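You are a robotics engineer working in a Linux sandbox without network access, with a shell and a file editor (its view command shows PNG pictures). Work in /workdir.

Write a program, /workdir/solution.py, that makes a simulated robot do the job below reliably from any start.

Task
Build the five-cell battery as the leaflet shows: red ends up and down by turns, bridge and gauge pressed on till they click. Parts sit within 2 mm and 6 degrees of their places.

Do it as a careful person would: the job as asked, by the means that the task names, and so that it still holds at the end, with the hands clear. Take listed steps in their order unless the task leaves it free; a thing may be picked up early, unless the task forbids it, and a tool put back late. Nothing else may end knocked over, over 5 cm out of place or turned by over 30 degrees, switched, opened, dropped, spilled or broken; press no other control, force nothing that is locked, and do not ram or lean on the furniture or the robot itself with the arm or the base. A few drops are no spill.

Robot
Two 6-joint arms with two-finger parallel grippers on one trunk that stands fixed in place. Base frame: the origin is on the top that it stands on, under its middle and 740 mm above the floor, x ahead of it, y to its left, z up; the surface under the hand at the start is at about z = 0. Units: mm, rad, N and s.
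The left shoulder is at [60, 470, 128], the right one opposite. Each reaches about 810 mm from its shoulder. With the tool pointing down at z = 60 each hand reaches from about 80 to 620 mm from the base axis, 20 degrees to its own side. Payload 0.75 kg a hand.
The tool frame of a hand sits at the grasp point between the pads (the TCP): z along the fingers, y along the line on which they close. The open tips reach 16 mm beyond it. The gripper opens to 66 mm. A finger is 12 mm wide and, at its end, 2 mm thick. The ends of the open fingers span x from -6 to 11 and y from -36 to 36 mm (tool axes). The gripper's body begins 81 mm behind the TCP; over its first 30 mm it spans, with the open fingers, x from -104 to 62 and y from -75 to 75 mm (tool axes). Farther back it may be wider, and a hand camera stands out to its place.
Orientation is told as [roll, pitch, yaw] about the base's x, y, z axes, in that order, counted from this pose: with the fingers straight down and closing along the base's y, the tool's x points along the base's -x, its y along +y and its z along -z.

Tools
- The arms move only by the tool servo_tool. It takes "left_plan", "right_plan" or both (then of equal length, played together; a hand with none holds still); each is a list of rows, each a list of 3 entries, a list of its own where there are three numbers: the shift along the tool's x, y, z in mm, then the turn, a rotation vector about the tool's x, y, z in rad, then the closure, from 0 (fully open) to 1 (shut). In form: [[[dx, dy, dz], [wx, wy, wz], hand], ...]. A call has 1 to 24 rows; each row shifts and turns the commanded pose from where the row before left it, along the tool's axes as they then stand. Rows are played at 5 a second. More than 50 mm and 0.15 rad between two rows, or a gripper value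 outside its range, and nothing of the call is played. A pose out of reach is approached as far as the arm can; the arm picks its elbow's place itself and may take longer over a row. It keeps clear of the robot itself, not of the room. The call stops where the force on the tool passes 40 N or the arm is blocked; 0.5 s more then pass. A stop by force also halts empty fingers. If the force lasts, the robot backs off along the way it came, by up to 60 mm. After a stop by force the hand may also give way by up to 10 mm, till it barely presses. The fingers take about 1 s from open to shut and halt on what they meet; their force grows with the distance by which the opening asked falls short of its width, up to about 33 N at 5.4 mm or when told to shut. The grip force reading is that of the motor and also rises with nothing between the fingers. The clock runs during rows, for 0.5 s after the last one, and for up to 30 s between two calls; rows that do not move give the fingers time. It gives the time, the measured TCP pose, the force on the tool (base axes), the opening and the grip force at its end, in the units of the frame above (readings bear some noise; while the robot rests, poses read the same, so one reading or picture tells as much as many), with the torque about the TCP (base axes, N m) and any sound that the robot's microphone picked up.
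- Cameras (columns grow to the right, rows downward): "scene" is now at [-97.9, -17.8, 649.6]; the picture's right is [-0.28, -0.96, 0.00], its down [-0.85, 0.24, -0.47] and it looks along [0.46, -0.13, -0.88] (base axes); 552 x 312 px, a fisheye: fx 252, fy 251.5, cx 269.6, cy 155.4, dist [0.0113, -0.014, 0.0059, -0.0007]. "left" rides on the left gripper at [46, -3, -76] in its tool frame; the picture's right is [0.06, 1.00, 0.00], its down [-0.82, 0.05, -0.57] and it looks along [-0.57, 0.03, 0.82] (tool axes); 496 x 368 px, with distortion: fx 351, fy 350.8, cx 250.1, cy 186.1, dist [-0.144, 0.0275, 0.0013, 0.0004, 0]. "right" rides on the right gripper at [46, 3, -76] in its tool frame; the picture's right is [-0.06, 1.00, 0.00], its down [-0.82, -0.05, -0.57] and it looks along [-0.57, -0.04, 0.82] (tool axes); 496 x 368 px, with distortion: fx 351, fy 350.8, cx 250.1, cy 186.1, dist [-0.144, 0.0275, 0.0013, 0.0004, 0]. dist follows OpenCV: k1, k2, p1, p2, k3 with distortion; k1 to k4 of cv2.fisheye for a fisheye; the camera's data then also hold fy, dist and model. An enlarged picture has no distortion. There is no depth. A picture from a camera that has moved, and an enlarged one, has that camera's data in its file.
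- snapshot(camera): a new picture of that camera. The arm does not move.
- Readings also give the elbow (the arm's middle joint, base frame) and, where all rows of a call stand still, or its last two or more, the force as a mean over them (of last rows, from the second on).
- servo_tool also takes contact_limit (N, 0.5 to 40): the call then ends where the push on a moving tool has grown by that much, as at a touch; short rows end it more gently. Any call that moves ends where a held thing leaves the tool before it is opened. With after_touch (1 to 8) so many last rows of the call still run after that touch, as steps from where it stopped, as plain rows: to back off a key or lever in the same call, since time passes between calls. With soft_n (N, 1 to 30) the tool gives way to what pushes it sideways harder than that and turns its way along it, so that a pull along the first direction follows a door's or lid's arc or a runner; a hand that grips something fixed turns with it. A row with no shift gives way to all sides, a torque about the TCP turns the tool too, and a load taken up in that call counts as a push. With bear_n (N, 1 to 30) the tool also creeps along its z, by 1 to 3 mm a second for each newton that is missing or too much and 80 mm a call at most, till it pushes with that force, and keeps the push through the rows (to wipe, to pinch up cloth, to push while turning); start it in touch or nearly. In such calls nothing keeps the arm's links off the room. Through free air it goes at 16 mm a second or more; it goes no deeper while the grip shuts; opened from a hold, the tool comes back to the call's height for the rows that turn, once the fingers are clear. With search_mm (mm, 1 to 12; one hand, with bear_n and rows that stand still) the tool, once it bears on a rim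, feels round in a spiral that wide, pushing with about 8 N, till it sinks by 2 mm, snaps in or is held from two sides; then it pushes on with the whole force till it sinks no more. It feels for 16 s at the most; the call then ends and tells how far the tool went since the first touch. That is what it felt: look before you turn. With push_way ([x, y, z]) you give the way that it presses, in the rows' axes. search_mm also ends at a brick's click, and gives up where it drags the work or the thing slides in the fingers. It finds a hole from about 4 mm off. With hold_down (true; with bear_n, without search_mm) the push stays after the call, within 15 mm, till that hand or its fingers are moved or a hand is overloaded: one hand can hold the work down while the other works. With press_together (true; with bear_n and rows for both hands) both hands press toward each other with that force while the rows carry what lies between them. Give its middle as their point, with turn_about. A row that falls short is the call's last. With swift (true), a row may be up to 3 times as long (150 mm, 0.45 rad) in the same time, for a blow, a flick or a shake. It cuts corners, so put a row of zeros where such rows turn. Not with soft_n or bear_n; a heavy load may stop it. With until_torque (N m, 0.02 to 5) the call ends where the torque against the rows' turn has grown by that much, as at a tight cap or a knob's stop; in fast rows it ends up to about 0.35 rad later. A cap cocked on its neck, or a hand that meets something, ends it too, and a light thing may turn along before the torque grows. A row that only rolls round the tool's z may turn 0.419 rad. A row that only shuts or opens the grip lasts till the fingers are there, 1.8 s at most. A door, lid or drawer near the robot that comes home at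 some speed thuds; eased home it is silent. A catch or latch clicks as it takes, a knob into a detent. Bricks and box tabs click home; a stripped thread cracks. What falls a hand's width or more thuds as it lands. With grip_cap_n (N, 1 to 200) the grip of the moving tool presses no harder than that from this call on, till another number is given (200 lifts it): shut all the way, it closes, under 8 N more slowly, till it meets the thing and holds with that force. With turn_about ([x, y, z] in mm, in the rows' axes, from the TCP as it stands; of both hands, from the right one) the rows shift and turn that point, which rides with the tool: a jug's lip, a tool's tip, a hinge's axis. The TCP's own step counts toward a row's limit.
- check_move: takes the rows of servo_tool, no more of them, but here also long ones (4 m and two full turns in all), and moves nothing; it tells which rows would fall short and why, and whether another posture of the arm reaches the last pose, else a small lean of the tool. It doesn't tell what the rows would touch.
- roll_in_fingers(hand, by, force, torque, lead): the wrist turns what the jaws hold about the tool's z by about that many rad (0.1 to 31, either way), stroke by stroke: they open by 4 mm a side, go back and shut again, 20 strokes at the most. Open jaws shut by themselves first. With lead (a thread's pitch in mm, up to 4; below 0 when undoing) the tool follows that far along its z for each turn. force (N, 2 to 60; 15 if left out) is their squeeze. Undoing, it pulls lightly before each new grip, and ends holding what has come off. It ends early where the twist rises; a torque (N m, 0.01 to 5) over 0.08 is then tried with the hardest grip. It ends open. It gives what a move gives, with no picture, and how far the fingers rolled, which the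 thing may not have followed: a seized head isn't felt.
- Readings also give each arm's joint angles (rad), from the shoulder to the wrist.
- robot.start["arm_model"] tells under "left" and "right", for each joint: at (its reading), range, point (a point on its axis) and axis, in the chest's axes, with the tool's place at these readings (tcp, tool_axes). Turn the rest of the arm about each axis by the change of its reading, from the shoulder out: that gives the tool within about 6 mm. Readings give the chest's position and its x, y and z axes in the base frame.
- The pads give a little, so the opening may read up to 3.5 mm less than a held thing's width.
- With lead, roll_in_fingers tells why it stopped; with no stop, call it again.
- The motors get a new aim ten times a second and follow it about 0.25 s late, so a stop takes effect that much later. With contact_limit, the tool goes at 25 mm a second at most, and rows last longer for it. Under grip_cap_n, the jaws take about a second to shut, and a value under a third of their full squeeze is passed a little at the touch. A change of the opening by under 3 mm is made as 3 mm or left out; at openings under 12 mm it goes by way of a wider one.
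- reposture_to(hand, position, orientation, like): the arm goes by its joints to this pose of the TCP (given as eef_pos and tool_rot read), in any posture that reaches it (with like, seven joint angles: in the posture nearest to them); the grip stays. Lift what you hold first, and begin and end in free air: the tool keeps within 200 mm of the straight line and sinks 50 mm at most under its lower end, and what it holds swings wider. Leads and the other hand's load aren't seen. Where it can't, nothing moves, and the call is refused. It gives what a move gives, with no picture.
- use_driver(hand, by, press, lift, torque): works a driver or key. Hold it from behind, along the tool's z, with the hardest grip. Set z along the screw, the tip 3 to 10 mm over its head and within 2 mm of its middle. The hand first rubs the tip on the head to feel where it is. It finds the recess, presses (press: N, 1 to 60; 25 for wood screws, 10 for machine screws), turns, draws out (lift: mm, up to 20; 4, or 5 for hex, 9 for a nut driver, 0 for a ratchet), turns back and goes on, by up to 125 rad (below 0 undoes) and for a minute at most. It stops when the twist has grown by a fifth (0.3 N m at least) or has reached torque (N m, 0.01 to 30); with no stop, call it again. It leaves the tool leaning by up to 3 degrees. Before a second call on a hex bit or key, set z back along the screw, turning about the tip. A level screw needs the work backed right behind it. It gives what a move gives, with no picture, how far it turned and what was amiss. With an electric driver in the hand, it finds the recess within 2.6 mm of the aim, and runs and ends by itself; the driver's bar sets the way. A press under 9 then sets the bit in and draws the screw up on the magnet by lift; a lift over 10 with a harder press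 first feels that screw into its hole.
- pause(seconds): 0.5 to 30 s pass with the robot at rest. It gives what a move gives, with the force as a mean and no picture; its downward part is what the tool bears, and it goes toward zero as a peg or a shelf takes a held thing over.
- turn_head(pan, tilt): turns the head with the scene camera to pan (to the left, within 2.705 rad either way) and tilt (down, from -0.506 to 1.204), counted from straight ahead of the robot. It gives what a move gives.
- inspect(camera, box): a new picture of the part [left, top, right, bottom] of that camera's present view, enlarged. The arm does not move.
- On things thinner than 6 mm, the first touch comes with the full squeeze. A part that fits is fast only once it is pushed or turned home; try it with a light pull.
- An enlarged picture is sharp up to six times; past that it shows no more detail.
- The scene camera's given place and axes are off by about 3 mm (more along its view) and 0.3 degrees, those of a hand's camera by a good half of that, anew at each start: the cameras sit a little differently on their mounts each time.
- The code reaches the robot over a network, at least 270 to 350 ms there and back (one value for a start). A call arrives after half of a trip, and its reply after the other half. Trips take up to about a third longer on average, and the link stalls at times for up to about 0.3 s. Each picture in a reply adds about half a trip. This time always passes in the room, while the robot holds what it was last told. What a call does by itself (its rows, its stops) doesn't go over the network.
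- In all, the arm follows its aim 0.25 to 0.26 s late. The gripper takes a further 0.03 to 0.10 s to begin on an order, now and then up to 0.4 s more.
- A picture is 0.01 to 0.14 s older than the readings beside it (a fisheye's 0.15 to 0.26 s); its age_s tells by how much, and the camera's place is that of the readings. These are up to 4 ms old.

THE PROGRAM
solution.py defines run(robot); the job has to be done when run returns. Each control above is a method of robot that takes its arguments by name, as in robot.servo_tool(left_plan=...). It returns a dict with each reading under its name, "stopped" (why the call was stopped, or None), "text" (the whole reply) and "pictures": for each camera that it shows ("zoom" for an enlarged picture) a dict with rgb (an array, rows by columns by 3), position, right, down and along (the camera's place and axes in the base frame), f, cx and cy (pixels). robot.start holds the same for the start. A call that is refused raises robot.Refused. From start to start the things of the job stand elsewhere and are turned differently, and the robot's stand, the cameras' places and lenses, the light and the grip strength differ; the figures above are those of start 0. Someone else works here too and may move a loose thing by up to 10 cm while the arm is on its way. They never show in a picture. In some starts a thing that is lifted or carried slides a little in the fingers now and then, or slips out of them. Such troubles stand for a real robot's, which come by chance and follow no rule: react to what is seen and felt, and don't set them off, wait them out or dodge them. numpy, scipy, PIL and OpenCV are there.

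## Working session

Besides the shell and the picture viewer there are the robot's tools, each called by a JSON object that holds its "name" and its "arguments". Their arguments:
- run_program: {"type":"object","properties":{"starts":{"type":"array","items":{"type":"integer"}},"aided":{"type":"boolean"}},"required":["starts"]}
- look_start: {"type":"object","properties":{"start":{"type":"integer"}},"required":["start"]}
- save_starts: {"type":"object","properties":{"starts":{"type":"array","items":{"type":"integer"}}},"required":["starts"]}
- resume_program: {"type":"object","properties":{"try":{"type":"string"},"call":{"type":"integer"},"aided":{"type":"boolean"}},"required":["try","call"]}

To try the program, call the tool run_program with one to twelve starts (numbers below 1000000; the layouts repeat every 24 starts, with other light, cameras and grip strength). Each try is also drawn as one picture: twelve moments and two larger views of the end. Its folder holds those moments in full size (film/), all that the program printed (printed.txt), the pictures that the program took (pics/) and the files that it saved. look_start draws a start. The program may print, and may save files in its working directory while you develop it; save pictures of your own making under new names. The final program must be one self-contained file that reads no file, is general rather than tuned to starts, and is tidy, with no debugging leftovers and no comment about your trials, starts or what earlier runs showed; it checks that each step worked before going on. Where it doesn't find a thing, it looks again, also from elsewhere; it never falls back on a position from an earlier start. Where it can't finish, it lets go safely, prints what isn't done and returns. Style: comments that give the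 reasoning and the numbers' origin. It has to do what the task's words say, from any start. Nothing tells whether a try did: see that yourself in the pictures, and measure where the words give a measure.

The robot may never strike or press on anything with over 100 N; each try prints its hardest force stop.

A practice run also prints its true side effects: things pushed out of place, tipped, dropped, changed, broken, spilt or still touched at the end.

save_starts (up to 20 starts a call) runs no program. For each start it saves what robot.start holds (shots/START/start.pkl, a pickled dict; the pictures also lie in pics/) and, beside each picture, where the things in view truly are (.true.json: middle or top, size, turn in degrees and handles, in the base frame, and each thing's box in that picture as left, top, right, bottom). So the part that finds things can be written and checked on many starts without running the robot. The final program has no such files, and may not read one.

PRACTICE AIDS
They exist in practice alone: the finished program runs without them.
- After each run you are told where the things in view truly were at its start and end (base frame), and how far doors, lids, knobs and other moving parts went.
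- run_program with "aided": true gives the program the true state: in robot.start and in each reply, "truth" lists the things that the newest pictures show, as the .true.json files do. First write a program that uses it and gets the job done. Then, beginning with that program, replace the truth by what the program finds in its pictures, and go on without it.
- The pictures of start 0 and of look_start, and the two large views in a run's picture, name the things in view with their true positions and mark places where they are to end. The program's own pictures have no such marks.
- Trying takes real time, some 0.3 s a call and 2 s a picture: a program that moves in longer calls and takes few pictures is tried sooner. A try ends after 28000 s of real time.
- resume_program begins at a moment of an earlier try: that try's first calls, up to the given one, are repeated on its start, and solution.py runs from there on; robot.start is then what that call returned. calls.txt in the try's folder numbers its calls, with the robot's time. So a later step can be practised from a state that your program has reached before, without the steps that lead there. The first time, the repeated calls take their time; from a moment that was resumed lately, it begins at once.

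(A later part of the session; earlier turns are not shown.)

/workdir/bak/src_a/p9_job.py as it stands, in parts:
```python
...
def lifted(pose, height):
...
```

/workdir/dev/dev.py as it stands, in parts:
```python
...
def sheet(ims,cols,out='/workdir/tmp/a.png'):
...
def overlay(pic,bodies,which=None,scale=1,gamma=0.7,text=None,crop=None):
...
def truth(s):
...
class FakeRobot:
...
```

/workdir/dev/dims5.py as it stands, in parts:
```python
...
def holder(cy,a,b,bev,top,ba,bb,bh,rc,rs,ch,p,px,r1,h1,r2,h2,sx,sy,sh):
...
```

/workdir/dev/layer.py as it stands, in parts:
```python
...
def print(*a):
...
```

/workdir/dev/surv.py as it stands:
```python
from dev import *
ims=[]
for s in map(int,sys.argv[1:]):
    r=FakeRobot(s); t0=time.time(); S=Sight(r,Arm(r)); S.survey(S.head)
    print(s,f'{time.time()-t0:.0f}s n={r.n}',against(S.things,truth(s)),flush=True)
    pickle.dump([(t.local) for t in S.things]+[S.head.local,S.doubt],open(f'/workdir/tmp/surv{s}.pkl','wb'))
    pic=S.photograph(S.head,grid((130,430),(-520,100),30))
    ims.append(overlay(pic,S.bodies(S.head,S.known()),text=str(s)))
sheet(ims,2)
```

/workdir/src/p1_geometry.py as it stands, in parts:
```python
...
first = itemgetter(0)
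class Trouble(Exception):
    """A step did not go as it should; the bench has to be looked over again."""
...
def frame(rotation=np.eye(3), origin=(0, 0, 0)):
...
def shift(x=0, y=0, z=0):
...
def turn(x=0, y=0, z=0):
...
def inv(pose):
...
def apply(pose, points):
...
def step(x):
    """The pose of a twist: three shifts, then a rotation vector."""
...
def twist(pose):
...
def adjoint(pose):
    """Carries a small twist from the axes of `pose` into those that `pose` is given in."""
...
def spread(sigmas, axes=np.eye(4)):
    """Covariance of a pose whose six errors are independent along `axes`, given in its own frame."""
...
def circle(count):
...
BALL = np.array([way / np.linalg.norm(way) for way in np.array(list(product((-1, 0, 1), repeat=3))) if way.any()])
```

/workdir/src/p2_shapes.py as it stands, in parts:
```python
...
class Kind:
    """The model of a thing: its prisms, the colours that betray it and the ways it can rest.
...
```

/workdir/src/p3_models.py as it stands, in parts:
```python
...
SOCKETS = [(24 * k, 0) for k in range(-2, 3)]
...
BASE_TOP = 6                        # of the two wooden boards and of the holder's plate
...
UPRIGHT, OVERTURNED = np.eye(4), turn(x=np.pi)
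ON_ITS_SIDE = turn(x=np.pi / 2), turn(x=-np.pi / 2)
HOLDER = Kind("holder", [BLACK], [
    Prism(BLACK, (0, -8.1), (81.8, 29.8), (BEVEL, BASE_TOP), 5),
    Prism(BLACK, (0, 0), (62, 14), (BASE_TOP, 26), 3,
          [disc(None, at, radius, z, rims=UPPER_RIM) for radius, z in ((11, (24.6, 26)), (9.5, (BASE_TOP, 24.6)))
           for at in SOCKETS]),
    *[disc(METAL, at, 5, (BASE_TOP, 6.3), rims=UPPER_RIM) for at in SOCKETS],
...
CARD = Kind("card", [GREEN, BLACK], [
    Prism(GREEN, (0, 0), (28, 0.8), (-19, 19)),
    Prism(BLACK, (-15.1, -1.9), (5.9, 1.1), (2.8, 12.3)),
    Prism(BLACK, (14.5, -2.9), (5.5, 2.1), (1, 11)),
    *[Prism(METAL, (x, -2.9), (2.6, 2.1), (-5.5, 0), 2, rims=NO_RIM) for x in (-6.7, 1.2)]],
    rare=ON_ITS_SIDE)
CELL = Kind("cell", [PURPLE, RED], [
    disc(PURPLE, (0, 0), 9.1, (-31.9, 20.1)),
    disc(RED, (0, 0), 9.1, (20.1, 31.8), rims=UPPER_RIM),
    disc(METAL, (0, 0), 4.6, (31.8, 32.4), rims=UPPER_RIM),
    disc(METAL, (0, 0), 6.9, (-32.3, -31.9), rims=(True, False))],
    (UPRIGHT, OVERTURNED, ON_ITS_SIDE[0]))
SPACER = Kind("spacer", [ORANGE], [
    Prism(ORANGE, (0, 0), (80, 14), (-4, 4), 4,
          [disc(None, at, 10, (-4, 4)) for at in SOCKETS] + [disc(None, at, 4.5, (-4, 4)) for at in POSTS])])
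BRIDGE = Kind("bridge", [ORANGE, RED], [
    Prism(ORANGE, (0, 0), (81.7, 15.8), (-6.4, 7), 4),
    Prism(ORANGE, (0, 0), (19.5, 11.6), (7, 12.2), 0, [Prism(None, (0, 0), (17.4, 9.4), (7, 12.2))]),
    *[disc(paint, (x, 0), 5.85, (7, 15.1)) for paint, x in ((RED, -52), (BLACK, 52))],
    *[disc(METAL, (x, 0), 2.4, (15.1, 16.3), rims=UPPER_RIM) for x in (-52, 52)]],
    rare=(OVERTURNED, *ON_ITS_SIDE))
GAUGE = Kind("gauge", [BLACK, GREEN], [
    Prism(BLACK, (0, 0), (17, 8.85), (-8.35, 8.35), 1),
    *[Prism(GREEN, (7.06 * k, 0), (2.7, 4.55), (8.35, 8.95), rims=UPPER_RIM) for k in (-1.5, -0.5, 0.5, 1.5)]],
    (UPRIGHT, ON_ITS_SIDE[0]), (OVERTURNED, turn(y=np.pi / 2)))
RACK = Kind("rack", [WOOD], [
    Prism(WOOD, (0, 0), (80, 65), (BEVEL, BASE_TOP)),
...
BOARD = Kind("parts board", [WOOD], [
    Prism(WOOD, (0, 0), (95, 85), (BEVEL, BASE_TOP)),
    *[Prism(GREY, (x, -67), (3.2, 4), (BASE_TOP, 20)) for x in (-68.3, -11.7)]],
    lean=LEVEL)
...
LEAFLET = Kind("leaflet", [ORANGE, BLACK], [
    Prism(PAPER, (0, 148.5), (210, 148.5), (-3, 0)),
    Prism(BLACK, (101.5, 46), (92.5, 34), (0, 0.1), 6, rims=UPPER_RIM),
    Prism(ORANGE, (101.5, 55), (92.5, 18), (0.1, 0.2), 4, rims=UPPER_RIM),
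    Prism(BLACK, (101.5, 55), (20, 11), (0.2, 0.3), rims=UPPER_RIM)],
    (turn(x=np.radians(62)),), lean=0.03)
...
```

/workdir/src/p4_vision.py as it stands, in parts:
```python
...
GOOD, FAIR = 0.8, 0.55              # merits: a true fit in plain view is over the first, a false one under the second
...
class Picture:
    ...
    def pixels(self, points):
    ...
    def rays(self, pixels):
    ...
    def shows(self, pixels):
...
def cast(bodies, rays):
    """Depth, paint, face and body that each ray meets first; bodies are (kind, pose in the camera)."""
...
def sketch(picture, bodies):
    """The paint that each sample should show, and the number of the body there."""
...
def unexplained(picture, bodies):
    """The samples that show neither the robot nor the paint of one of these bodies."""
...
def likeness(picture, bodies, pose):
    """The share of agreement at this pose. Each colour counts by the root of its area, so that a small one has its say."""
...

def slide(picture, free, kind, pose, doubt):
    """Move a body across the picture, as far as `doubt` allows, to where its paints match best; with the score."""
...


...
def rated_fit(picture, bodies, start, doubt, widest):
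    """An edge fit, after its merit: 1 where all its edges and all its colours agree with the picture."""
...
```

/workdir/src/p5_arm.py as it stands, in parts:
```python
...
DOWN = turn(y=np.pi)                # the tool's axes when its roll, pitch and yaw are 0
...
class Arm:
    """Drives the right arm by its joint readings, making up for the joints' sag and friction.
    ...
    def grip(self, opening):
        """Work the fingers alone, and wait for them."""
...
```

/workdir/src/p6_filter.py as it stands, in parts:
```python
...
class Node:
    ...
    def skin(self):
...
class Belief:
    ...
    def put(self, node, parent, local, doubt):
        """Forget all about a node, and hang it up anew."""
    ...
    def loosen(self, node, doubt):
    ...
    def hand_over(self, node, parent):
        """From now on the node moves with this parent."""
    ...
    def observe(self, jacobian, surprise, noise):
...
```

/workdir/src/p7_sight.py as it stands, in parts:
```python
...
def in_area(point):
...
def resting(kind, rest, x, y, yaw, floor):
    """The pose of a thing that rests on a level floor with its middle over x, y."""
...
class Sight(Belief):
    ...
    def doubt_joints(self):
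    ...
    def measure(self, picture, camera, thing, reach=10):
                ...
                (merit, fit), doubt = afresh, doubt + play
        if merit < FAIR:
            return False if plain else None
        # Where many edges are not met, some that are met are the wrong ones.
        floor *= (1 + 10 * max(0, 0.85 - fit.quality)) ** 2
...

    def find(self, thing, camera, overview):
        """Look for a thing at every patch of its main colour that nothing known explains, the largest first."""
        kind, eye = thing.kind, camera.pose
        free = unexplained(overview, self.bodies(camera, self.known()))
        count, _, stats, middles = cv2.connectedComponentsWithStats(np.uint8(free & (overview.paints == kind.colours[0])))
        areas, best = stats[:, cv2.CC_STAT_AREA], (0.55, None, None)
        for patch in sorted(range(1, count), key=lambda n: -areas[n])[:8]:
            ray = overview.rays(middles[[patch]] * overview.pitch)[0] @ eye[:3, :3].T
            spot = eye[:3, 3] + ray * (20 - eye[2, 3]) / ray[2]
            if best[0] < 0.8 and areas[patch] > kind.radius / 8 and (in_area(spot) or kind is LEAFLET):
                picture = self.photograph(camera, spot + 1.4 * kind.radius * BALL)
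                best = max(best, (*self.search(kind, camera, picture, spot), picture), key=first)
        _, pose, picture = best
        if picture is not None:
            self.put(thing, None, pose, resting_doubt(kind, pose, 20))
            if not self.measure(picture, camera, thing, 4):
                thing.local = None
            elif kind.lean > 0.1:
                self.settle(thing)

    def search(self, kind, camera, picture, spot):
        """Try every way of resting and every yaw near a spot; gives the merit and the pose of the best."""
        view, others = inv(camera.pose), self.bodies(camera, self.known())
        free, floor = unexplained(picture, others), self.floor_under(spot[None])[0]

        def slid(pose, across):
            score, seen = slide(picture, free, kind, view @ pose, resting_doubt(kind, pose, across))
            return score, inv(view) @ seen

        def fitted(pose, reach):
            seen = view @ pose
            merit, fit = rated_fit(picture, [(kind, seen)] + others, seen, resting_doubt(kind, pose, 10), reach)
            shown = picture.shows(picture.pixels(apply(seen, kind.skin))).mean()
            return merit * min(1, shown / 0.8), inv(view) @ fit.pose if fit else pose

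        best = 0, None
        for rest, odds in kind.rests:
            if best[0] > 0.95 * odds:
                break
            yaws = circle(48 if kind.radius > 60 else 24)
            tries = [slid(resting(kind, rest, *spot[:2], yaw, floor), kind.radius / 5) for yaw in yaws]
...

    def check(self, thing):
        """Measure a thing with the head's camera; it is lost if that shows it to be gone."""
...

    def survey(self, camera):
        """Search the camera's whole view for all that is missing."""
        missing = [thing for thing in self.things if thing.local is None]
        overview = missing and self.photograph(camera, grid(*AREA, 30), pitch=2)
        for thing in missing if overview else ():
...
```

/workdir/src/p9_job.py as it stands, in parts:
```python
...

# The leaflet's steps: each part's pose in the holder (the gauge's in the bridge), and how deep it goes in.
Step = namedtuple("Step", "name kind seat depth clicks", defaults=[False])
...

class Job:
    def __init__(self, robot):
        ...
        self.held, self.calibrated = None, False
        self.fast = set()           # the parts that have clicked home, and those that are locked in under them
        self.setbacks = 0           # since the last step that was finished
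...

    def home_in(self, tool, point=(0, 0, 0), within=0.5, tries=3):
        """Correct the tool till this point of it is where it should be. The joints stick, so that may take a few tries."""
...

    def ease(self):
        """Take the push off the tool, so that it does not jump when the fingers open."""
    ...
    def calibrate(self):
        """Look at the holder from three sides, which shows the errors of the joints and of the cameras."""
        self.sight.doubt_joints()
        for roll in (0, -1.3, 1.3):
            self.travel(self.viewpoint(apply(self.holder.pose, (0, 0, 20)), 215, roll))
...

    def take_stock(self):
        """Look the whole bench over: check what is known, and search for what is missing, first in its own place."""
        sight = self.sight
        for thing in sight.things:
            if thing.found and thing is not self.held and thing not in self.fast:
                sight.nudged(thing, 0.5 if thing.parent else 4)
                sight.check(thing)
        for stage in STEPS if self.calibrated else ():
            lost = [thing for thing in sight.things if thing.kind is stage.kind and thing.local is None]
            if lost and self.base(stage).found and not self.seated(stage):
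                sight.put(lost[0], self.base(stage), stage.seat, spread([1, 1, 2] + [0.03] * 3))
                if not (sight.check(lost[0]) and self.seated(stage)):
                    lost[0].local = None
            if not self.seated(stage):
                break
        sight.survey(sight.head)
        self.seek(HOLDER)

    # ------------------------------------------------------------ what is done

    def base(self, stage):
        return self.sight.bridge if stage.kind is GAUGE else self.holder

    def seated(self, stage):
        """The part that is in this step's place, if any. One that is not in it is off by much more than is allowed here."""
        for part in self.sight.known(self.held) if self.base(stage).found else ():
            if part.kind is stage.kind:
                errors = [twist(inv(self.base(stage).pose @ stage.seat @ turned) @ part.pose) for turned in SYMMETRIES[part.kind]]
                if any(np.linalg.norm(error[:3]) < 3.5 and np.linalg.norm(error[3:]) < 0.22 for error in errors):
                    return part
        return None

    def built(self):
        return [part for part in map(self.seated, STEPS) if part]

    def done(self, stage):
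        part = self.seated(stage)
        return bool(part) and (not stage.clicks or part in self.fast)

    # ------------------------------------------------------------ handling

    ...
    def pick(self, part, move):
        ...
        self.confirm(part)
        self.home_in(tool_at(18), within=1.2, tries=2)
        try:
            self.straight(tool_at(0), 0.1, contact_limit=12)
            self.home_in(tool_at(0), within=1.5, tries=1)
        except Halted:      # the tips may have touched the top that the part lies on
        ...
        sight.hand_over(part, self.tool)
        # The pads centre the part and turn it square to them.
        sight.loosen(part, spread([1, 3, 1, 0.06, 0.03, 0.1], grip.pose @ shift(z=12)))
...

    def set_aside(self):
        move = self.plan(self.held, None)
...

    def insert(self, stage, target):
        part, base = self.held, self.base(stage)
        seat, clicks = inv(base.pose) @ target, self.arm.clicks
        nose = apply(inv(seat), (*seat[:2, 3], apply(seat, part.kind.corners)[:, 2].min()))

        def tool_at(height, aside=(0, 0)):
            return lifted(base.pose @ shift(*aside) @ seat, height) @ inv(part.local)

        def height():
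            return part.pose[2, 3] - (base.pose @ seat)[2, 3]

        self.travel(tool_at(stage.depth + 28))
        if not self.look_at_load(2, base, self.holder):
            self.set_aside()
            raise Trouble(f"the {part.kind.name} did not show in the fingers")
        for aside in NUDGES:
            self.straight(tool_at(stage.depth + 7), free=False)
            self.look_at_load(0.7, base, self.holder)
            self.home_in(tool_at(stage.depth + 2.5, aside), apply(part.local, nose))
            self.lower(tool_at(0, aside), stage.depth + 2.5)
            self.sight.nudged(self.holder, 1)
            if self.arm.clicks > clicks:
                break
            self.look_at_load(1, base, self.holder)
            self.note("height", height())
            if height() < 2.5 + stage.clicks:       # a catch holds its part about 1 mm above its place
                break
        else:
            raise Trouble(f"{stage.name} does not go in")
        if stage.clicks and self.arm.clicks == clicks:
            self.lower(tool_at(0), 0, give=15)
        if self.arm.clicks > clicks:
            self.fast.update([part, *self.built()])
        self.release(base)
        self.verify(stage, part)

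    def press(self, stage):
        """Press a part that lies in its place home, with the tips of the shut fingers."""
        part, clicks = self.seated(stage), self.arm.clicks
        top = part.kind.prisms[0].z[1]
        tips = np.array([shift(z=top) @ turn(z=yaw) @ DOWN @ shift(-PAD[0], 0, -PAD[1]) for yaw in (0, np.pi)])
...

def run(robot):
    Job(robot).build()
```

```bash
cd /workdir; python - <<'E'
def sub(f,a,b,n=1):
    s=open(f).read(); assert s.count(a)>=1,(f,a); assert n==0 or s.count(a)==n,(f,a,s.count(a)); open(f,'w').write(s.replace(a,b))
def between(f,a,b,new):
    s=open(f).read(); i=s.index(a); j=s.index(b,i); open(f,'w').write(s[:i]+new+s[j:])
f='src/p3_models.py'
sub(f,'''RACK = Kind("rack"''','''# Turned so, a part keeps its outline and differs only in its colours.
LOOK_ALIKES = {CARD: [turn(z=np.pi)], CELL: [OVERTURNED], BRIDGE: [turn(z=np.pi)], GAUGE: [OVERTURNED, *ON_ITS_SIDE]}
RACK = Kind("rack"''')
f='src/p4_vision.py'
sub(f,'''def slide(''','''def mistaken(picture, bodies, pose):
    """Whether the colours speak clearly for the first body's lying the other way round."""
    return any(likeness(picture, bodies, pose @ turned) > likeness(picture, bodies, pose) + 0.1
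               for turned in LOOK_ALIKES.get(bodies[0][0], ()))


def slide(''')
f='src/p7_sight.py'
sub(f,'''        if merit < FAIR:
            return False if plain else None
''','''        # In front of the black holder or fingers, the card's black chips tell nothing.
        if merit < FAIR or (not (thing.kind is CARD and thing.parent) and mistaken(picture, bodies, fit.pose)):
            return False if plain else None
''')
between(f,"    def find(","    def check(",'''    def find(self, thing, camera, overview):
        """Look for a thing at every patch of its main colour that nothing known explains, the largest first."""
        kind, eye, others = thing.kind, camera.pose, self.bodies(camera, self.known())
        free = unexplained(overview, others)
        count, _, stats, middles = cv2.connectedComponentsWithStats(np.uint8(free & (overview.paints == kind.colours[0])))
        areas, best = stats[:, cv2.CC_STAT_AREA], (FAIR, None, None)
        for patch in sorted(range(1, count), key=lambda n: -areas[n])[:8]:
            ray = overview.rays(middles[[patch]] * overview.pitch)
            way = eye[:3, :3] @ ray[0]
            spot = eye[:3, 3] + way * (20 - eye[2, 3]) / way[2]
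            if best[0] < GOOD and areas[patch] > kind.radius / 8 and (in_area(spot) or kind is LEAFLET):
                picture = self.photograph(camera, spot + 1.4 * kind.radius * BALL)
                places = [(spot, self.floor_under(spot[None])[0])]
                behind = eye[:3, 3] + way * min(cast(others, ray)[0][0], 1e4)
                if behind[2] > 15 and kind.lean > 0.1 and in_area(behind):      # it may lie on top of what is there
                    places.append((behind + way * 9 / way[2], behind[2]))
                for place in places if picture else ():
                    best = max(best, (*self.search(kind, camera, picture, *place), picture), key=first)
        _, pose, picture = best
        if picture is not None:
            self.put(thing, None, pose, resting_doubt(kind, pose, 20))
            if not self.measure(picture, camera, thing, 4):
                thing.local = None
            elif kind.lean > 0.1:
                self.settle(thing)

    def search(self, kind, camera, picture, spot, floor):
        """Try every way of resting and every yaw near a spot; gives the merit and the pose of the best."""
        view, others = inv(camera.pose), self.bodies(camera, self.known())
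        free = unexplained(picture, others)

        def slid(pose, across):
            score, seen = slide(picture, free, kind, view @ pose, resting_doubt(kind, pose, across))
            return score, inv(view) @ seen

        def fitted(pose, reach):
            """A fit counts for less where most of it is out of view, hidden, or explained by other things."""
            seen = view @ pose
            merit, fit = rated_fit(picture, [(kind, seen)] + others, seen, resting_doubt(kind, pose, 10), reach)
            if fit is None:
                return 0, pose
            whole, shown = (sketch(picture, [(kind, fit.pose)] + more)[1] == 0 for more in ([], others))
            share = picture.shows(picture.pixels(apply(fit.pose, kind.skin))).mean() / 0.8
            return merit * min(1, share, 2 * (shown & free).sum() / (whole.sum() + 1)), inv(view) @ fit.pose

        best = 0, None
        for rest, odds in kind.rests:
            if best[0] > 0.95 * odds:
                break
            yaws = circle(48 if kind.radius > 60 else 24)
            tries = [slid(resting(kind, rest, *spot[:2], yaw, floor), kind.radius / 5) for yaw in yaws]
            peaks = [this for k, this in enumerate(tries) if this[0] >= max(tries[k - 1][0], tries[k + 1 - len(yaws)][0])]
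            merit, pose = max((fitted(slid(pose, 5)[1], 10) for _, pose in sorted(peaks, key=first)[-4:]), key=first)
            if kind.lean > 0.1 and 0.4 < merit < 0.9:     # it may lean on a board's edge
                pivot = frame(origin=apply(pose, kind.middle))
                leans = [pivot @ turn(0.35 * np.cos(way), 0.35 * np.sin(way)) @ inv(pivot) @ pose for way in circle(8)]
                merit, pose = max((merit + 0.02, pose), *(fitted(lean, 5) for lean in leans), key=first)
            best = max(best, (merit * odds, pose), key=first)
        return best

    def floor_under(self, points):
        """The height of the table, or of a board or plate, under each point."""
        floor = np.zeros(len(points))
        for board in self.known():
            if board.kind in (BOARD, RACK, HOLDER):
                plate = board.kind.prisms[0]
                floor[(abs(apply(inv(board.pose), points)[:, :2] - plate.middle) < plate.half - 1).all(1)] = BASE_TOP
        return floor

    def touches(self, thing, gap):
        """Take in that a thing touches what it seemed to be so far above. That tells its distance better than its size."""
        up = thing.pose[2, :3]
        self.observe(np.r_[up, np.cross(thing.kind.middle, up)][None] @ thing.jacobian(self.size), [-gap], np.eye(1) * 0.6 ** 2)

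    def settle(self, thing):
        """A loose thing near the table or a board lies on it."""
        gap = (thing.skin[:, 2] - self.floor_under(thing.skin)).min()
        if gap < 10:
            self.touches(thing, gap)

''')

f='src/p9_job.py'
between(f,"# The leaflet's steps","class Job",'''# The leaflet's steps: each part's pose in the holder (the gauge's in the bridge), how deep it goes in,
# and how well it has to be aimed: to about a third of what the chamfers catch.
Step = namedtuple("Step", "name kind seat depth aim clicks", defaults=[False])
STEPS = [Step("the card", CARD, shift(0, -28, 25), 18.6, 0.5),
         *[Step(f"a cell, red end up, in socket {k + 1}", CELL, shift(*SOCKETS[k], 38.6), 19.7, 0.7) for k in (0, 2, 4)],
         *[Step(f"a cell, red end down, in socket {k + 1}", CELL, shift(*SOCKETS[k], 38.6) @ OVERTURNED, 19.7, 0.7) for k in (1, 3)],
         Step("the spacer", SPACER, shift(z=52.3), 28.7, 0.7),
         Step("the bridge", BRIDGE, shift(z=78.6), 6, 0.6, clicks=True),
         Step("the gauge", GAUGE, shift(z=15.7), 5.2, 0.45, clicks=True)]
SAFE = 25                           # the room that is kept on long moves
ABOVE_ALL = 140                     # a height of the TCP at which the fingers clear the finished battery
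PARK = shift(300, -480, 260) @ DOWN                 # from here the arm hides nothing from the head's camera
TOUCH, PRESS = 6, 31                # N: just over the joints' friction, and the most that a push fit takes
NUDGES = [(0, 0)] * 3 + [(0, 1), (0, -1), (1, 0), (-1, 0)]      # a part that stands on a rim is tried here
PATIENCE = 30                       # setbacks in all


''')
sub(f,"self.fast = set()           # the parts that have clicked home, and those that are locked in under them",
      "self.fast = {}              # by step: the parts that have clicked home, and those locked in under them")
between(f,"    def home_in(","    def ease(",'''    def home_in(self, tool, within, tries, point=(0, 0, 0)):
        """Correct the tool till this point of it is where it should be, sideways above all. The joints stick, so that takes some tries."""
        for _ in range(tries):
            if np.linalg.norm((apply(self.tool.pose, point) - apply(tool, point)) * (1, 1, 0.3)) < within:
                break
            self.straight(tool)

    def lower(self, tool, height, force):
        """Go down toward a pose, from this height over it and past it, till the tool pushes with this force or a catch clicks.

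        The force reading bears the joints' friction, so it is averaged with what the arm tells as a spring of 3 N/mm.
        """
        clicks = self.arm.clicks
        for aim in np.arange(height - 2.5, -force / 3 - 6, -2.5):
            self.straight(lifted(tool, aim), 0.1, free=False)
            push = (self.arm.push + 3 * (self.tool.pose[2, 3] - tool[2, 3] - aim)) / 2
            if push > force or self.arm.push > PRESS or self.arm.clicks > clicks:
                break

''')
sub(f,'''        self.sight.doubt_joints()
        for roll''','''        self.calibrated = False
        self.sight.doubt_joints()
        for roll''')
between(f,"    def take_stock(","    # ------------------------------------------------------------ handling",'''    def take_stock(self):
        """Look the whole bench over: check what is known, and search for what is missing, first in its own place."""
        sight = self.sight
        for thing in sight.things:
            if thing.found and thing is not self.held and thing not in self.fast.values():
                sight.nudged(thing, 0.5 if thing.parent else 3)
                sight.check(thing)
        if not self.holder.found:
            sight.survey(sight.head, HOLDER)
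        for stage in STEPS if self.calibrated and self.holder.found else ():
            lost = [thing for thing in sight.things if thing.kind is stage.kind and thing.local is None]
            if lost and not self.seated(stage):
                self.presume(lost[0], stage, 1)
                if not (sight.check(lost[0]) and self.seated(stage)):
                    lost[0].local = None
            if not self.done(stage):
                break
        sight.survey(sight.head)
        self.seek(HOLDER)

    # ------------------------------------------------------------ what is done

    def base(self, stage):
        return self.sight.bridge if stage.kind is GAUGE else self.holder

    def presume(self, part, stage, within):
        """Take a part to be in this step's place, within so many mm."""
        self.sight.put(part, self.base(stage), stage.seat, spread(within * np.array([1, 1, 1, 0.03, 0.03, 0.03])))

    def seated(self, stage):
        """The part that is in this step's place, if any. One that has missed it is off by more than is allowed here."""
        if stage.name in self.fast:
            return self.fast[stage.name]
        for part in self.sight.known(self.held) if self.base(stage).found else ():
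            for turned in SYMMETRIES[part.kind] if part.kind is stage.kind else ():
                error = twist(inv(self.base(stage).pose @ stage.seat @ turned) @ part.pose)
                if np.hypot(*error[:2]) < 3.5 and abs(error[2]) < 2.5 + stage.depth / 6 and np.linalg.norm(error[3:]) < 0.22:
                    return part
        return None

    def done(self, stage):
        return stage.name in self.fast or (not stage.clicks and self.seated(stage) is not None)

    def built(self):
        return [self.seated(stage) for stage in STEPS if self.done(stage)]

    def clicked(self, stage, part):
        self.fast.update({step.name: self.seated(step) for step in STEPS if self.done(step)}, **{stage.name: part})

''')
sub(f,"self.home_in(tool_at(18), within=1.2, tries=2)","self.home_in(tool_at(18), 1, 3)")
sub(f,"self.home_in(tool_at(0), within=1.5, tries=1)","self.home_in(tool_at(0), 1.3, 1)")
between(f,"        # The pads centre the part","    def set_aside(",'''        # The pads centre the part and turn it square to them. Then they give by 1 mm; less means that it is wedged askew.
        askew = max(0, self.arm.opening + 0.7 - grip.width) / 8
        sight.loosen(part, spread([1, 3, 1, 0.06 + askew, 0.03 + askew, 0.1 + askew], grip.pose @ shift(z=12)))
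        local, jacobian = sight.between(self.tool, part)
        square = [1, 3, 5]
        sight.observe((adjoint(inv(grip.pose)) @ jacobian)[square], -twist(local @ grip.pose)[square],
                      np.diag([0.5, 0.02 + askew, 0.02 + askew + abs(move.skew) / 3]) ** 2)
        self.straight(lifted(self.tool.pose, 35), 0.3, free=False)

    def look_at_load(self, slide, *others):
        """Measure the held part, which may have slid between the pads by about so many mm, and what it is to go on."""
        self.sight.nudged(self.held, slide)
        seen = self.look(*others, self.held)
        if others and seen[others[0]] is False:
            raise Trouble(f"the {others[0].kind.name} is not where it was")
        return seen[self.held]

    def release(self):
        self.ease()
        part, width = self.held, self.arm.load
        self.held = self.arm.load = None
        self.sight.hand_over(part, None)
        self.arm.grip(max(width + 7, 13))
        self.straight(self.tool.pose @ shift(z=-BACK_OFF), 0.3, free=False)

    def put_down(self, target):
        part = self.held
        self.travel(lifted(target, 35) @ inv(part.local))
        height = 6 if self.look_at_load(2) else 35
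        self.straight(lifted(target, height) @ inv(part.local))
        self.lower(target @ inv(part.local), height, TOUCH - 1)
        self.release()
        self.sight.nudged(part, 3)
        self.sight.settle(part)
        self.confirm(part)

''')
between(f,"    def insert(","def run(",'''    def insert(self, stage, target):
        """Aim the held part from just over its place and feel it in; where it stands on the rim, look again and aim anew."""
        part, base = self.held, self.base(stage)
        seat, clicks = inv(base.pose) @ target, self.arm.clicks
        nose = apply(inv(seat), (*seat[:2, 3], apply(seat, part.kind.corners)[:, 2].min()))

        def tool_at(height, aside=(0, 0)):
            return lifted(base.pose @ shift(*aside) @ seat, height) @ inv(part.local)

        def height():
            return part.pose[2, 3] - (base.pose @ seat)[2, 3]

        def level():
            return np.linalg.norm(twist(inv(base.pose @ seat) @ part.pose)[3:]) < 0.1

        def look(slide):
            if not self.look_at_load(slide, base, self.holder) and slide > 1:
                self.set_aside()
                raise Trouble(f"the {part.kind.name} did not show in the fingers")
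            if np.isinf(strain(tool_at(0)) + tightness(tool_at(0), self.arm.load, self.obstacles())):
                raise Trouble(f"the {part.kind.name} has shifted too far in the fingers")

        self.travel(tool_at(stage.depth + 28))
        look(2)
        for aside in NUDGES:
            self.straight(tool_at(stage.depth + 7), free=False)
            self.sight.nudged(self.holder, 0.5)
            look(0.5)
            self.home_in(tool_at(stage.depth + 2.5, aside), stage.aim, 8, apply(part.local, nose))
            self.note("aim", apply(inv(base.pose @ seat) @ part.pose, nose) - nose)
            self.lower(tool_at(0, aside), stage.depth + 2.5, TOUCH)
            self.note("height", height(), apply(inv(base.pose @ seat) @ part.pose, nose) - nose)
            if stage.clicks and self.arm.clicks == clicks and height() < 0.75 * stage.depth:
                self.lower(tool_at(0), height(), PRESS)
            if self.arm.clicks > clicks or (not stage.clicks and height() < stage.depth / 2):
                break
            self.sight.nudged(self.holder, 1)
            look(1)
            self.note("height after look", height(), apply(inv(base.pose @ seat) @ part.pose, nose) - nose)
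            if level() and height() < stage.depth / 2:
                break
            if level() and -min(4.5, stage.depth / 4) < height() - stage.depth < 4.5:
                self.sight.touches(part, height() - stage.depth + 0.4)      # on the rim, or a little down its chamfer
                self.note("on the rim", apply(inv(base.pose @ seat) @ part.pose, nose) - nose)
        else:
            raise Trouble(f"{stage.name} does not go in")
        if stage.clicks and self.arm.clicks > clicks:
            self.clicked(stage, part)
        self.release()
        self.verify(stage, part)

    def press(self, stage):
        """Press a part that lies in its place home, with the tips of the shut fingers."""
        part, clicks = self.seated(stage), self.arm.clicks
        top = part.kind.prisms[0].z[1]
        tips = np.array([shift(z=top) @ turn(z=yaw) @ DOWN @ shift(-PAD[0], 0, -PAD[1]) for yaw in (0, np.pi)])
        tip = tips[strain(part.pose @ tips).argmin()]
        self.travel(lifted(part.pose @ tip, 25), 0)
        if not self.look(part, self.holder)[part]:
            raise Trouble(f"{stage.name} is not where it was")
        self.home_in(lifted(part.pose @ tip, 8), 1, 4)
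        self.lower(part.pose @ tip, 8, PRESS)
        if self.arm.clicks > clicks:
            self.clicked(stage, part)
        self.straight(lifted(self.tool.pose, BACK_OFF), 0.3, free=False)
        self.arm.grip(30)
        if not self.done(stage):
            raise Trouble(f"{stage.name} did not click")
        self.verify(stage, part)

    def verify(self, stage, part):
        """See that the part is in its place, and that those before it still are."""
        self.presume(part, stage, 1.5)
        self.sight.nudged(self.holder, 1)
        loose = [thing for thing in self.built() if thing not in self.fast.values()]
        seen = self.look(self.holder, self.base(stage), *loose, part)
        self.note("seat error", twist(inv(self.base(stage).pose @ stage.seat) @ part.pose))
        if not seen[part] or self.seated(stage) is not part or False in map(seen.get, loose):
            raise Trouble(f"not all is in its place after {stage.name}")
        self.presume(part, stage, 0.3)

    def note(self, *what):
        pass

    def carry_out(self, stage):
        for _ in range(5):          # the longest way has three stopovers and a press
            if self.held and self.held.kind is not stage.kind:
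                self.set_aside()
            if self.seated(stage) and self.setbacks % 3 < 2:      # what does not click is taken out now and then
                self.press(stage)
            else:
                if not self.held:
                    self.pick(*self.choose(stage))
                move = self.plan(self.held, stage)
                if move.final:
                    self.insert(stage, move.target)
                elif move.grip:
                    self.put_down(move.target)
                else:
                    self.set_aside()
            if self.done(stage):
                self.setbacks = 0
                return
        raise Trouble(f"{stage.name} does not get to its place")

    def build(self):
        """Work through the steps. After any trouble, stand back, take stock and go on from what is really there."""
        for attempt in range(PATIENCE):
            try:
                if attempt:
                    self.withdraw()
                self.take_stock()
                if not self.calibrated or (self.setbacks % 4 == 3 and not self.held):
                    self.calibrate()
                for stage in STEPS:
                    if not self.done(stage):
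                        self.carry_out(stage)
                self.withdraw()
                return
            except Trouble as trouble:
                print(f"Taking stock anew: {trouble}.")
                self.setbacks += 1
                if isinstance(trouble, Dropped):
                    self.held.local = self.held = self.arm.load = None


''')
f='src/p7_sight.py'
sub(f,'''    def survey(self, camera):
        """Search the camera's whole view for all that is missing."""
        missing = [thing for thing in self.things if thing.local is None]
''','''    def survey(self, camera, kind=None):
        """Search the camera's whole view for all that is missing, or for that of one kind."""
        missing = [thing for thing in self.things if thing.local is None and kind in (None, thing.kind)]
''')
sub('src/p9_job.py','''        if not self.holder.found:
            sight.survey(sight.head, HOLDER)
''','''        if self.calibrated:
            sight.survey(sight.head, HOLDER)
''')
E
cat dev/surv.py; cd dev; time python surv.py $(seq 0 23) 2>&1 | cut -c1-260
```

```text
< truncated: earlier output is in /tmp/bash_jobs.1000/ed7ea68e1c22/stdout >
1,-0 y0 t1) card(-0,0,0 y0 t-1) gaug(-0,-1,-1 y-1 t-2) cell(-1,-2,1 y-1 t-2) cell(-1,-3,-1 y0 t-1) cell(-1,-3,-1 y0 t-1) cell(-2,-3,-1 y0 t2) cell(-3,-2,-1 y0 t1)
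1 25s n=18 leaf(-88,8) part(1,5,0 y0 t0) hold(3,3,0 y-0 t0) brid(2,4,-0 y0 t1) spac(2,5,-0 y0 t1) card(2,5,1 y1 t-0) gaug(2,4,0 y-1 t-1) cell(4,5,0 y0 t1) cell(3,5,0 y-1 t0) cell(5,4,-1 y0 t-1) cell(5,4,-1 y0 t-1) cell(4,4,-1 y0 t0)
2 28s n=24 part(-2,6,0 y0 t0) hold(-3,4,-0 y-0 t0) brid(-2,6,0 y0 t0) spac(-2,6,0 y0 t1) card(-4,7,2 y1 t4) gaug(-3,7,1 y1 t-1) cell(-1,4,1 y1 t-2) cell(-3,4,1 y0 t-1) cell(-2,4,0 y-1 t-1) cell(-1,4,-1 y0 t-1) cell(-2,3,-1 y0 t-1)
3 31s n=24 leaf(-93,2) part(3,0,0 y0 t0) hold(1,-1,-0 y1 t0) brid(3,1,-0 y1 t0) spac(3,0,-1 y1 t1) card(2,1,1 y1 t0) gaug(5,0,-0 y-0 t1) cell(1,-4,3 y-1 t-6) cell(1,-2,0 y-1 t-1) cell(1,-3,0 y1 t-1) cell(0,-5,-1 y0 t-1) cell(-1,-3,-1 y0 t-1)
4 23s n=18 leaf(-83,-9) part(9,4,1 y0 t0) hold(9,4,0 y0 t0) brid(9,4,-0 y-0 t0) spac(9,4,-0 y0 t0) card(8,5,1 y1 t1) gaug(8,4,0 y1 t1) cell(9,5,0 y-0 t0) cell(8,4,-0 y1 t-1) cell(9,4,-1 y0 t-1) cell(10,5,-1 y0 t-1) cell(8,5,-1 y0 t0)
5 21s n=17 leaf(-90,1) part(3,4,1 y0 t0) hold(2,5,0 y1 t0) brid(3,4,1 y1 t1) spac(3,3,-1 y0 t0) card(1,4,1 y1 t1) gaug(2,3,1 y1 t-2) cell(1,6,1 y0 t2) cell(1,5,0 y1 t-1) cell(-4,4,-0 y0 t-11) cell(3,6,-1 y0 t-3) cell(0,6,-0 y0 t2)
6 27s n=19 leaf(-86,0) part(2,3,1 y-0 t0) hold(3,3,0 y-0 t0) brid(2,2,0 y0 t0) spac(2,3,-0 y-0 t1) card(1,4,1 y0 t1) gaug(2,2,0 y0 t2) cell(3,4,2 y15 t-5) cell(3,3,1 y0 t-2) cell(4,4,0 y3 t-0) cell(5,4,-1 y0 t-1) cell(5,4,-1 y0 t-1)
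7 25s n=20 leaf(-98,19) part(-4,1,0 y0 t0) hold(-4,-1,-0 y-0 t0) brid(-4,1,-0 y1 t0) spac(-4,0,-1 y0 t1) card(-4,2,1 y1 t0) gaug(-4,1,-1 y-0 t-6) cell(-3,-3,-1 y0 t-1) cell(-4,-3,-1 y0 t-1) cell(-4,-2,-1 y0 t1) cell(-3,-2,-1 y0 t1) cell(-4,-2,-1 y0 t1)
8 25s n=18 part(-4,-1,0 y-0 t0) hold(-2,-1,-0 y-0 t0) brid(-4,-1,-1 y-0 t0) spac(-4,-1,-1 y-0 t0) card(-4,2,1 y1 t-0) gaug(-4,0,0 y-0 t2) cell(-3,-1,1 y-2 t-3) cell(-1,-2,-1 y0 t-1) cell(-1,-2,-1 y0 t-1) cell(-2,-2,-1 y0 t1) cell(-3,-1,-1 y0 t0)
9 23s n=15 leaf(-90,10) part(-3,-5,0 y0 t0) hold(-1,-6,-0 y0 t0) brid(-2,-5,-0 y0 t0) spac(-2,-5,-0 y0 t1) card(-3,-4,1 y1 t1) gaug(-3,-4,1 y0 t-3) cell(-0,-6,-1 y0 t-1) cell(-1,-6,-1 y0 t-1) cell(-2,-6,-0 y0 t2) cell(-1,-5,-1 y0 t0) cell(-1,-5,-1 y0 t1)
10 25s n=18 leaf(-88,-5) part(4,-3,1 y-1 t0) hold(4,-3,-0 y0 t0) brid(4,-3,-1 y-0 t1) spac(4,-3,-1 y-1 t0) card(2,-1,1 y0 t1) gaug(3,-3,0 y-0 t2) cell(5,-2,0 y0 t1) cell(4,-2,1 y0 t-2) cell(5,-3,0 y-0 t-0) cell(5,-3,-1 y0 t-1) cell(6,-2,-1 y0 t-2)
11 42s n=20 leaf(-95,-2) part(-1,2,1 y0 t0) hold(-2,2,-0 y1 t0) brid(-1,2,-1 y0 t-0) spac(-1,1,-1 y0 t1) card(-2,3,1 y1 t1) gaug(33,526,6 y-32 t51) cell(-1,2,1 y0 t-4) cell(-1,1,0 y1 t-0) cell(-1,2,-0 y-9 t-2) cell(-0,2,-1 y0 t-2) cell(-1,2,-1 y0 t-1)
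12 30s n=17 leaf(-95,-1) part(-5,4,1 y-0 t0) hold(-4,3,-0 y0 t0) brid(-3,3,-0 y0 t-1) spac(-5,4,-0 y0 t1) card(-6,5,1 y1 t1) gaug(-6,5,1 y-1 t1) cell(-3,3,1 y0 t-1) cell(-3,3,0 y-2 t2) cell(-3,3,0 y0 t-0) cell(-2,3,-1 y0 t-1) cell(-3,2,-1 y0 t-1)
13 34s n=19 leaf(-100,-8) part(-5,3,0 y-1 t0) hold(-4,1,-0 y-0 t0) brid(-5,3,0 y-0 t1) spac(-5,3,-0 y-0 t1) card(-6,4,2 y0 t2) gaug(-4,3,-0 y-0 t0) cell(-3,2,0 y-1 t-0) cell(-4,2,0 y-0 t-2) cell(-4,0,-1 y0 t-1) cell(-8,-1,-0 y0 t-12) cell(-5,1,-1 y0 t2)
14 29s n=18 leaf(-79,15) part(4,-2,1 y-0 t0) hold(5,-2,0 y-0 t0) brid(4,-2,0 y0 t0) spac(4,-2,-0 y0 t1) card(3,-1,1 y0 t2) gaug(4,-2,0 y0 t1) cell(5,-1,1 y-1 t-2) cell(6,-1,1 y-1 t-2) cell(6,-1,0 y0 t1) cell(8,-1,-1 y0 t-1) cell(7,-1,-1 y0 t-1)
15 24s n=17 leaf(-91,15) part(0,2,0 y-0 t0) hold(0,2,-0 y-0 t0) brid(0,3,-0 y-0 t0) spac(0,3,-0 y-0 t1) card(-2,4,1 y0 t0) gaug(0,3,0 y-1 t2) cell(1,3,0 y-0 t-0) cell(1,3,0 y0 t0) cell(2,3,-1 y0 t-1) cell(2,2,-1 y0 t-1) cell(0,2,-0 y0 t2)
16 32s n=20 leaf(-88,-4) part(4,-3,1 y-0 t0) hold(4,-2,0 y0 t0) brid(4,-3,1 y0 t1) spac(5,-4,-0 y0 t1) card(2,-2,1 y0 t1) gaug(4,-4,-0 y-0 t0) cell(3,-1,1 y-1 t-1) cell(4,-1,-1 y0 t-1) cell(6,-1
Still running in the background as job /tmp/bash_jobs.1000/ed7ea68e1c22 (pid 4663).
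```

```bash
cd /workdir/dev; sleep 100; tail -9 /tmp/bash_jobs.1000/ed7ea68e1c22/stdout | cut -c1-170; cat > /tmp/g.py <<'E'
import sys; sys.path.insert(0,'/workdir/dev')
from dev import *
import dev
n=int(sys.argv[1]); r=FakeRobot(n); a=Arm(r); S=Sight(r,a); ims=[]
_s=Sight.search
def search(self,kind,camera,picture,spot,floor):
    m,p=_s(self,kind,camera,picture,spot,floor)
    if kind is GAUGE:
        print(spot.round(),floor,m)
        ims.append(overlay(picture,[(kind,inv(camera.pose)@p)]+self.bodies(camera,self.known()),[0],crop=330,text=f'{m:.2f}') if p is not None else picture.rgb[:330,:330,::-1])
    return m,p
Sight.search=search
S.survey(S.head); print([t['centre'] for t in truth(n) if 'gauge' in t['name']]); sheet(ims,4)
E
python /tmp/g.py 11
```

```text
15 24s n=17 leaf(-91,15) part(0,2,0 y-0 t0) hold(0,2,-0 y-0 t0) brid(0,3,-0 y-0 t0) spac(0,3,-0 y-0 t1) card(-2,4,1 y0 t0) gaug(0,3,0 y-1 t2) cell(1,3,0 y-0 t-0) cell(1,3
16 32s n=20 leaf(-88,-4) part(4,-3,1 y-0 t0) hold(4,-2,0 y0 t0) brid(4,-3,1 y0 t1) spac(5,-4,-0 y0 t1) card(2,-2,1 y0 t1) gaug(4,-4,-0 y-0 t0) cell(3,-1,1 y-1 t-1) cell(4
17 30s n=17 leaf(-98,17) part(-3,1,0 y-0 t0) hold(-4,0,-0 y0 t0) brid(-2,1,-0 y1 t1) spac(-2,1,-1 y-0 t1) card(-3,3,1 y0 t0) gaug(-2,2,1 y-1 t-2) cell(-3,0,0 y1 t1) cell(
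18 27s n=18 leaf(-85,-2) part(7,4,1 y0 t0) hold(7,3,0 y0 t0) brid(8,4,0 y0 t1) spac(8,3,-1 y0 t0) card(6,5,2 y1 t2) gaug(8,3,-0 y0 t-1) cell(6,5,2 y-3 t-3) cell(7,4,1 y-1
19 23s n=17 leaf(-101,3) part(-4,6,0 y0 t0) hold(-6,4,-0 y0 t0) brid(-5,5,-1 y-0 t0) spac(-4,6,-1 y0 t1) card(-5,7,1 y1 t-0) gaug(-4,6,-0 y-0 t1) cell(-6,4,0 y-0 t-0) cel
20 30s n=17 leaf(-93,-0) part(2,2,0 y-0 t0) hold(2,1,-0 y0 t0) brid(2,2,0 y0 t0) spac(3,1,-1 y-0 t0) card(2,3,1 y1 t0) gaug(2,1,-0 y0 t-1) cell(4,-0,0 y-1 t1) cell(3,-1,-
21 33s n=20 leaf(-96,-12) part(0,4,0 y-0 t0) hold(1,4,-0 y0 t0) brid(1,4,-0 y0 t0) spac(1,5,-1 y0 t0) card(-0,6,1 y1 t2) gaug(1,5,0 y-1 t1) cell(1,3,1 y-8 t-1) cell(-4,1,
22 29s n=16 leaf(-89,-5) part(4,2,1 y-0 t0) hold(4,2,0 y0 t0) brid(5,2,-0 y-0 t1) spac(5,1,1 y0 t5) card(5,2,-0 y-0 t-0) gaug(5,1,-0 y-0 t1) cell(3,2,-0 y7 t-0) cell(3,2,
23 25s n=15 leaf(-90,0) part(3,-2,1 y-1 t0) hold(4,-1,0 y-0 t0) brid(5,-3,0 y-1 t-0) spac(3,-2,-0 y-0 t1) card(4,-2,0 y-0 t-1) gaug(3,-2,-0 y-0 t1) cell(4,-1,0 y0 t-1) ce
[ 196. -490.   20.] 0.0 0.7077382662296057
[ 493. -463.   20.] 0.0 0.6851413032080683
[244.  14.  20.] 6.0 0.7167427918036176
[242.  13.  25.] 15.607628165538813 0.42077598311346
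[298. -92.  20.] 0.0 0.5982845796519342
[[205.0, -503.0, 11.0]]
```

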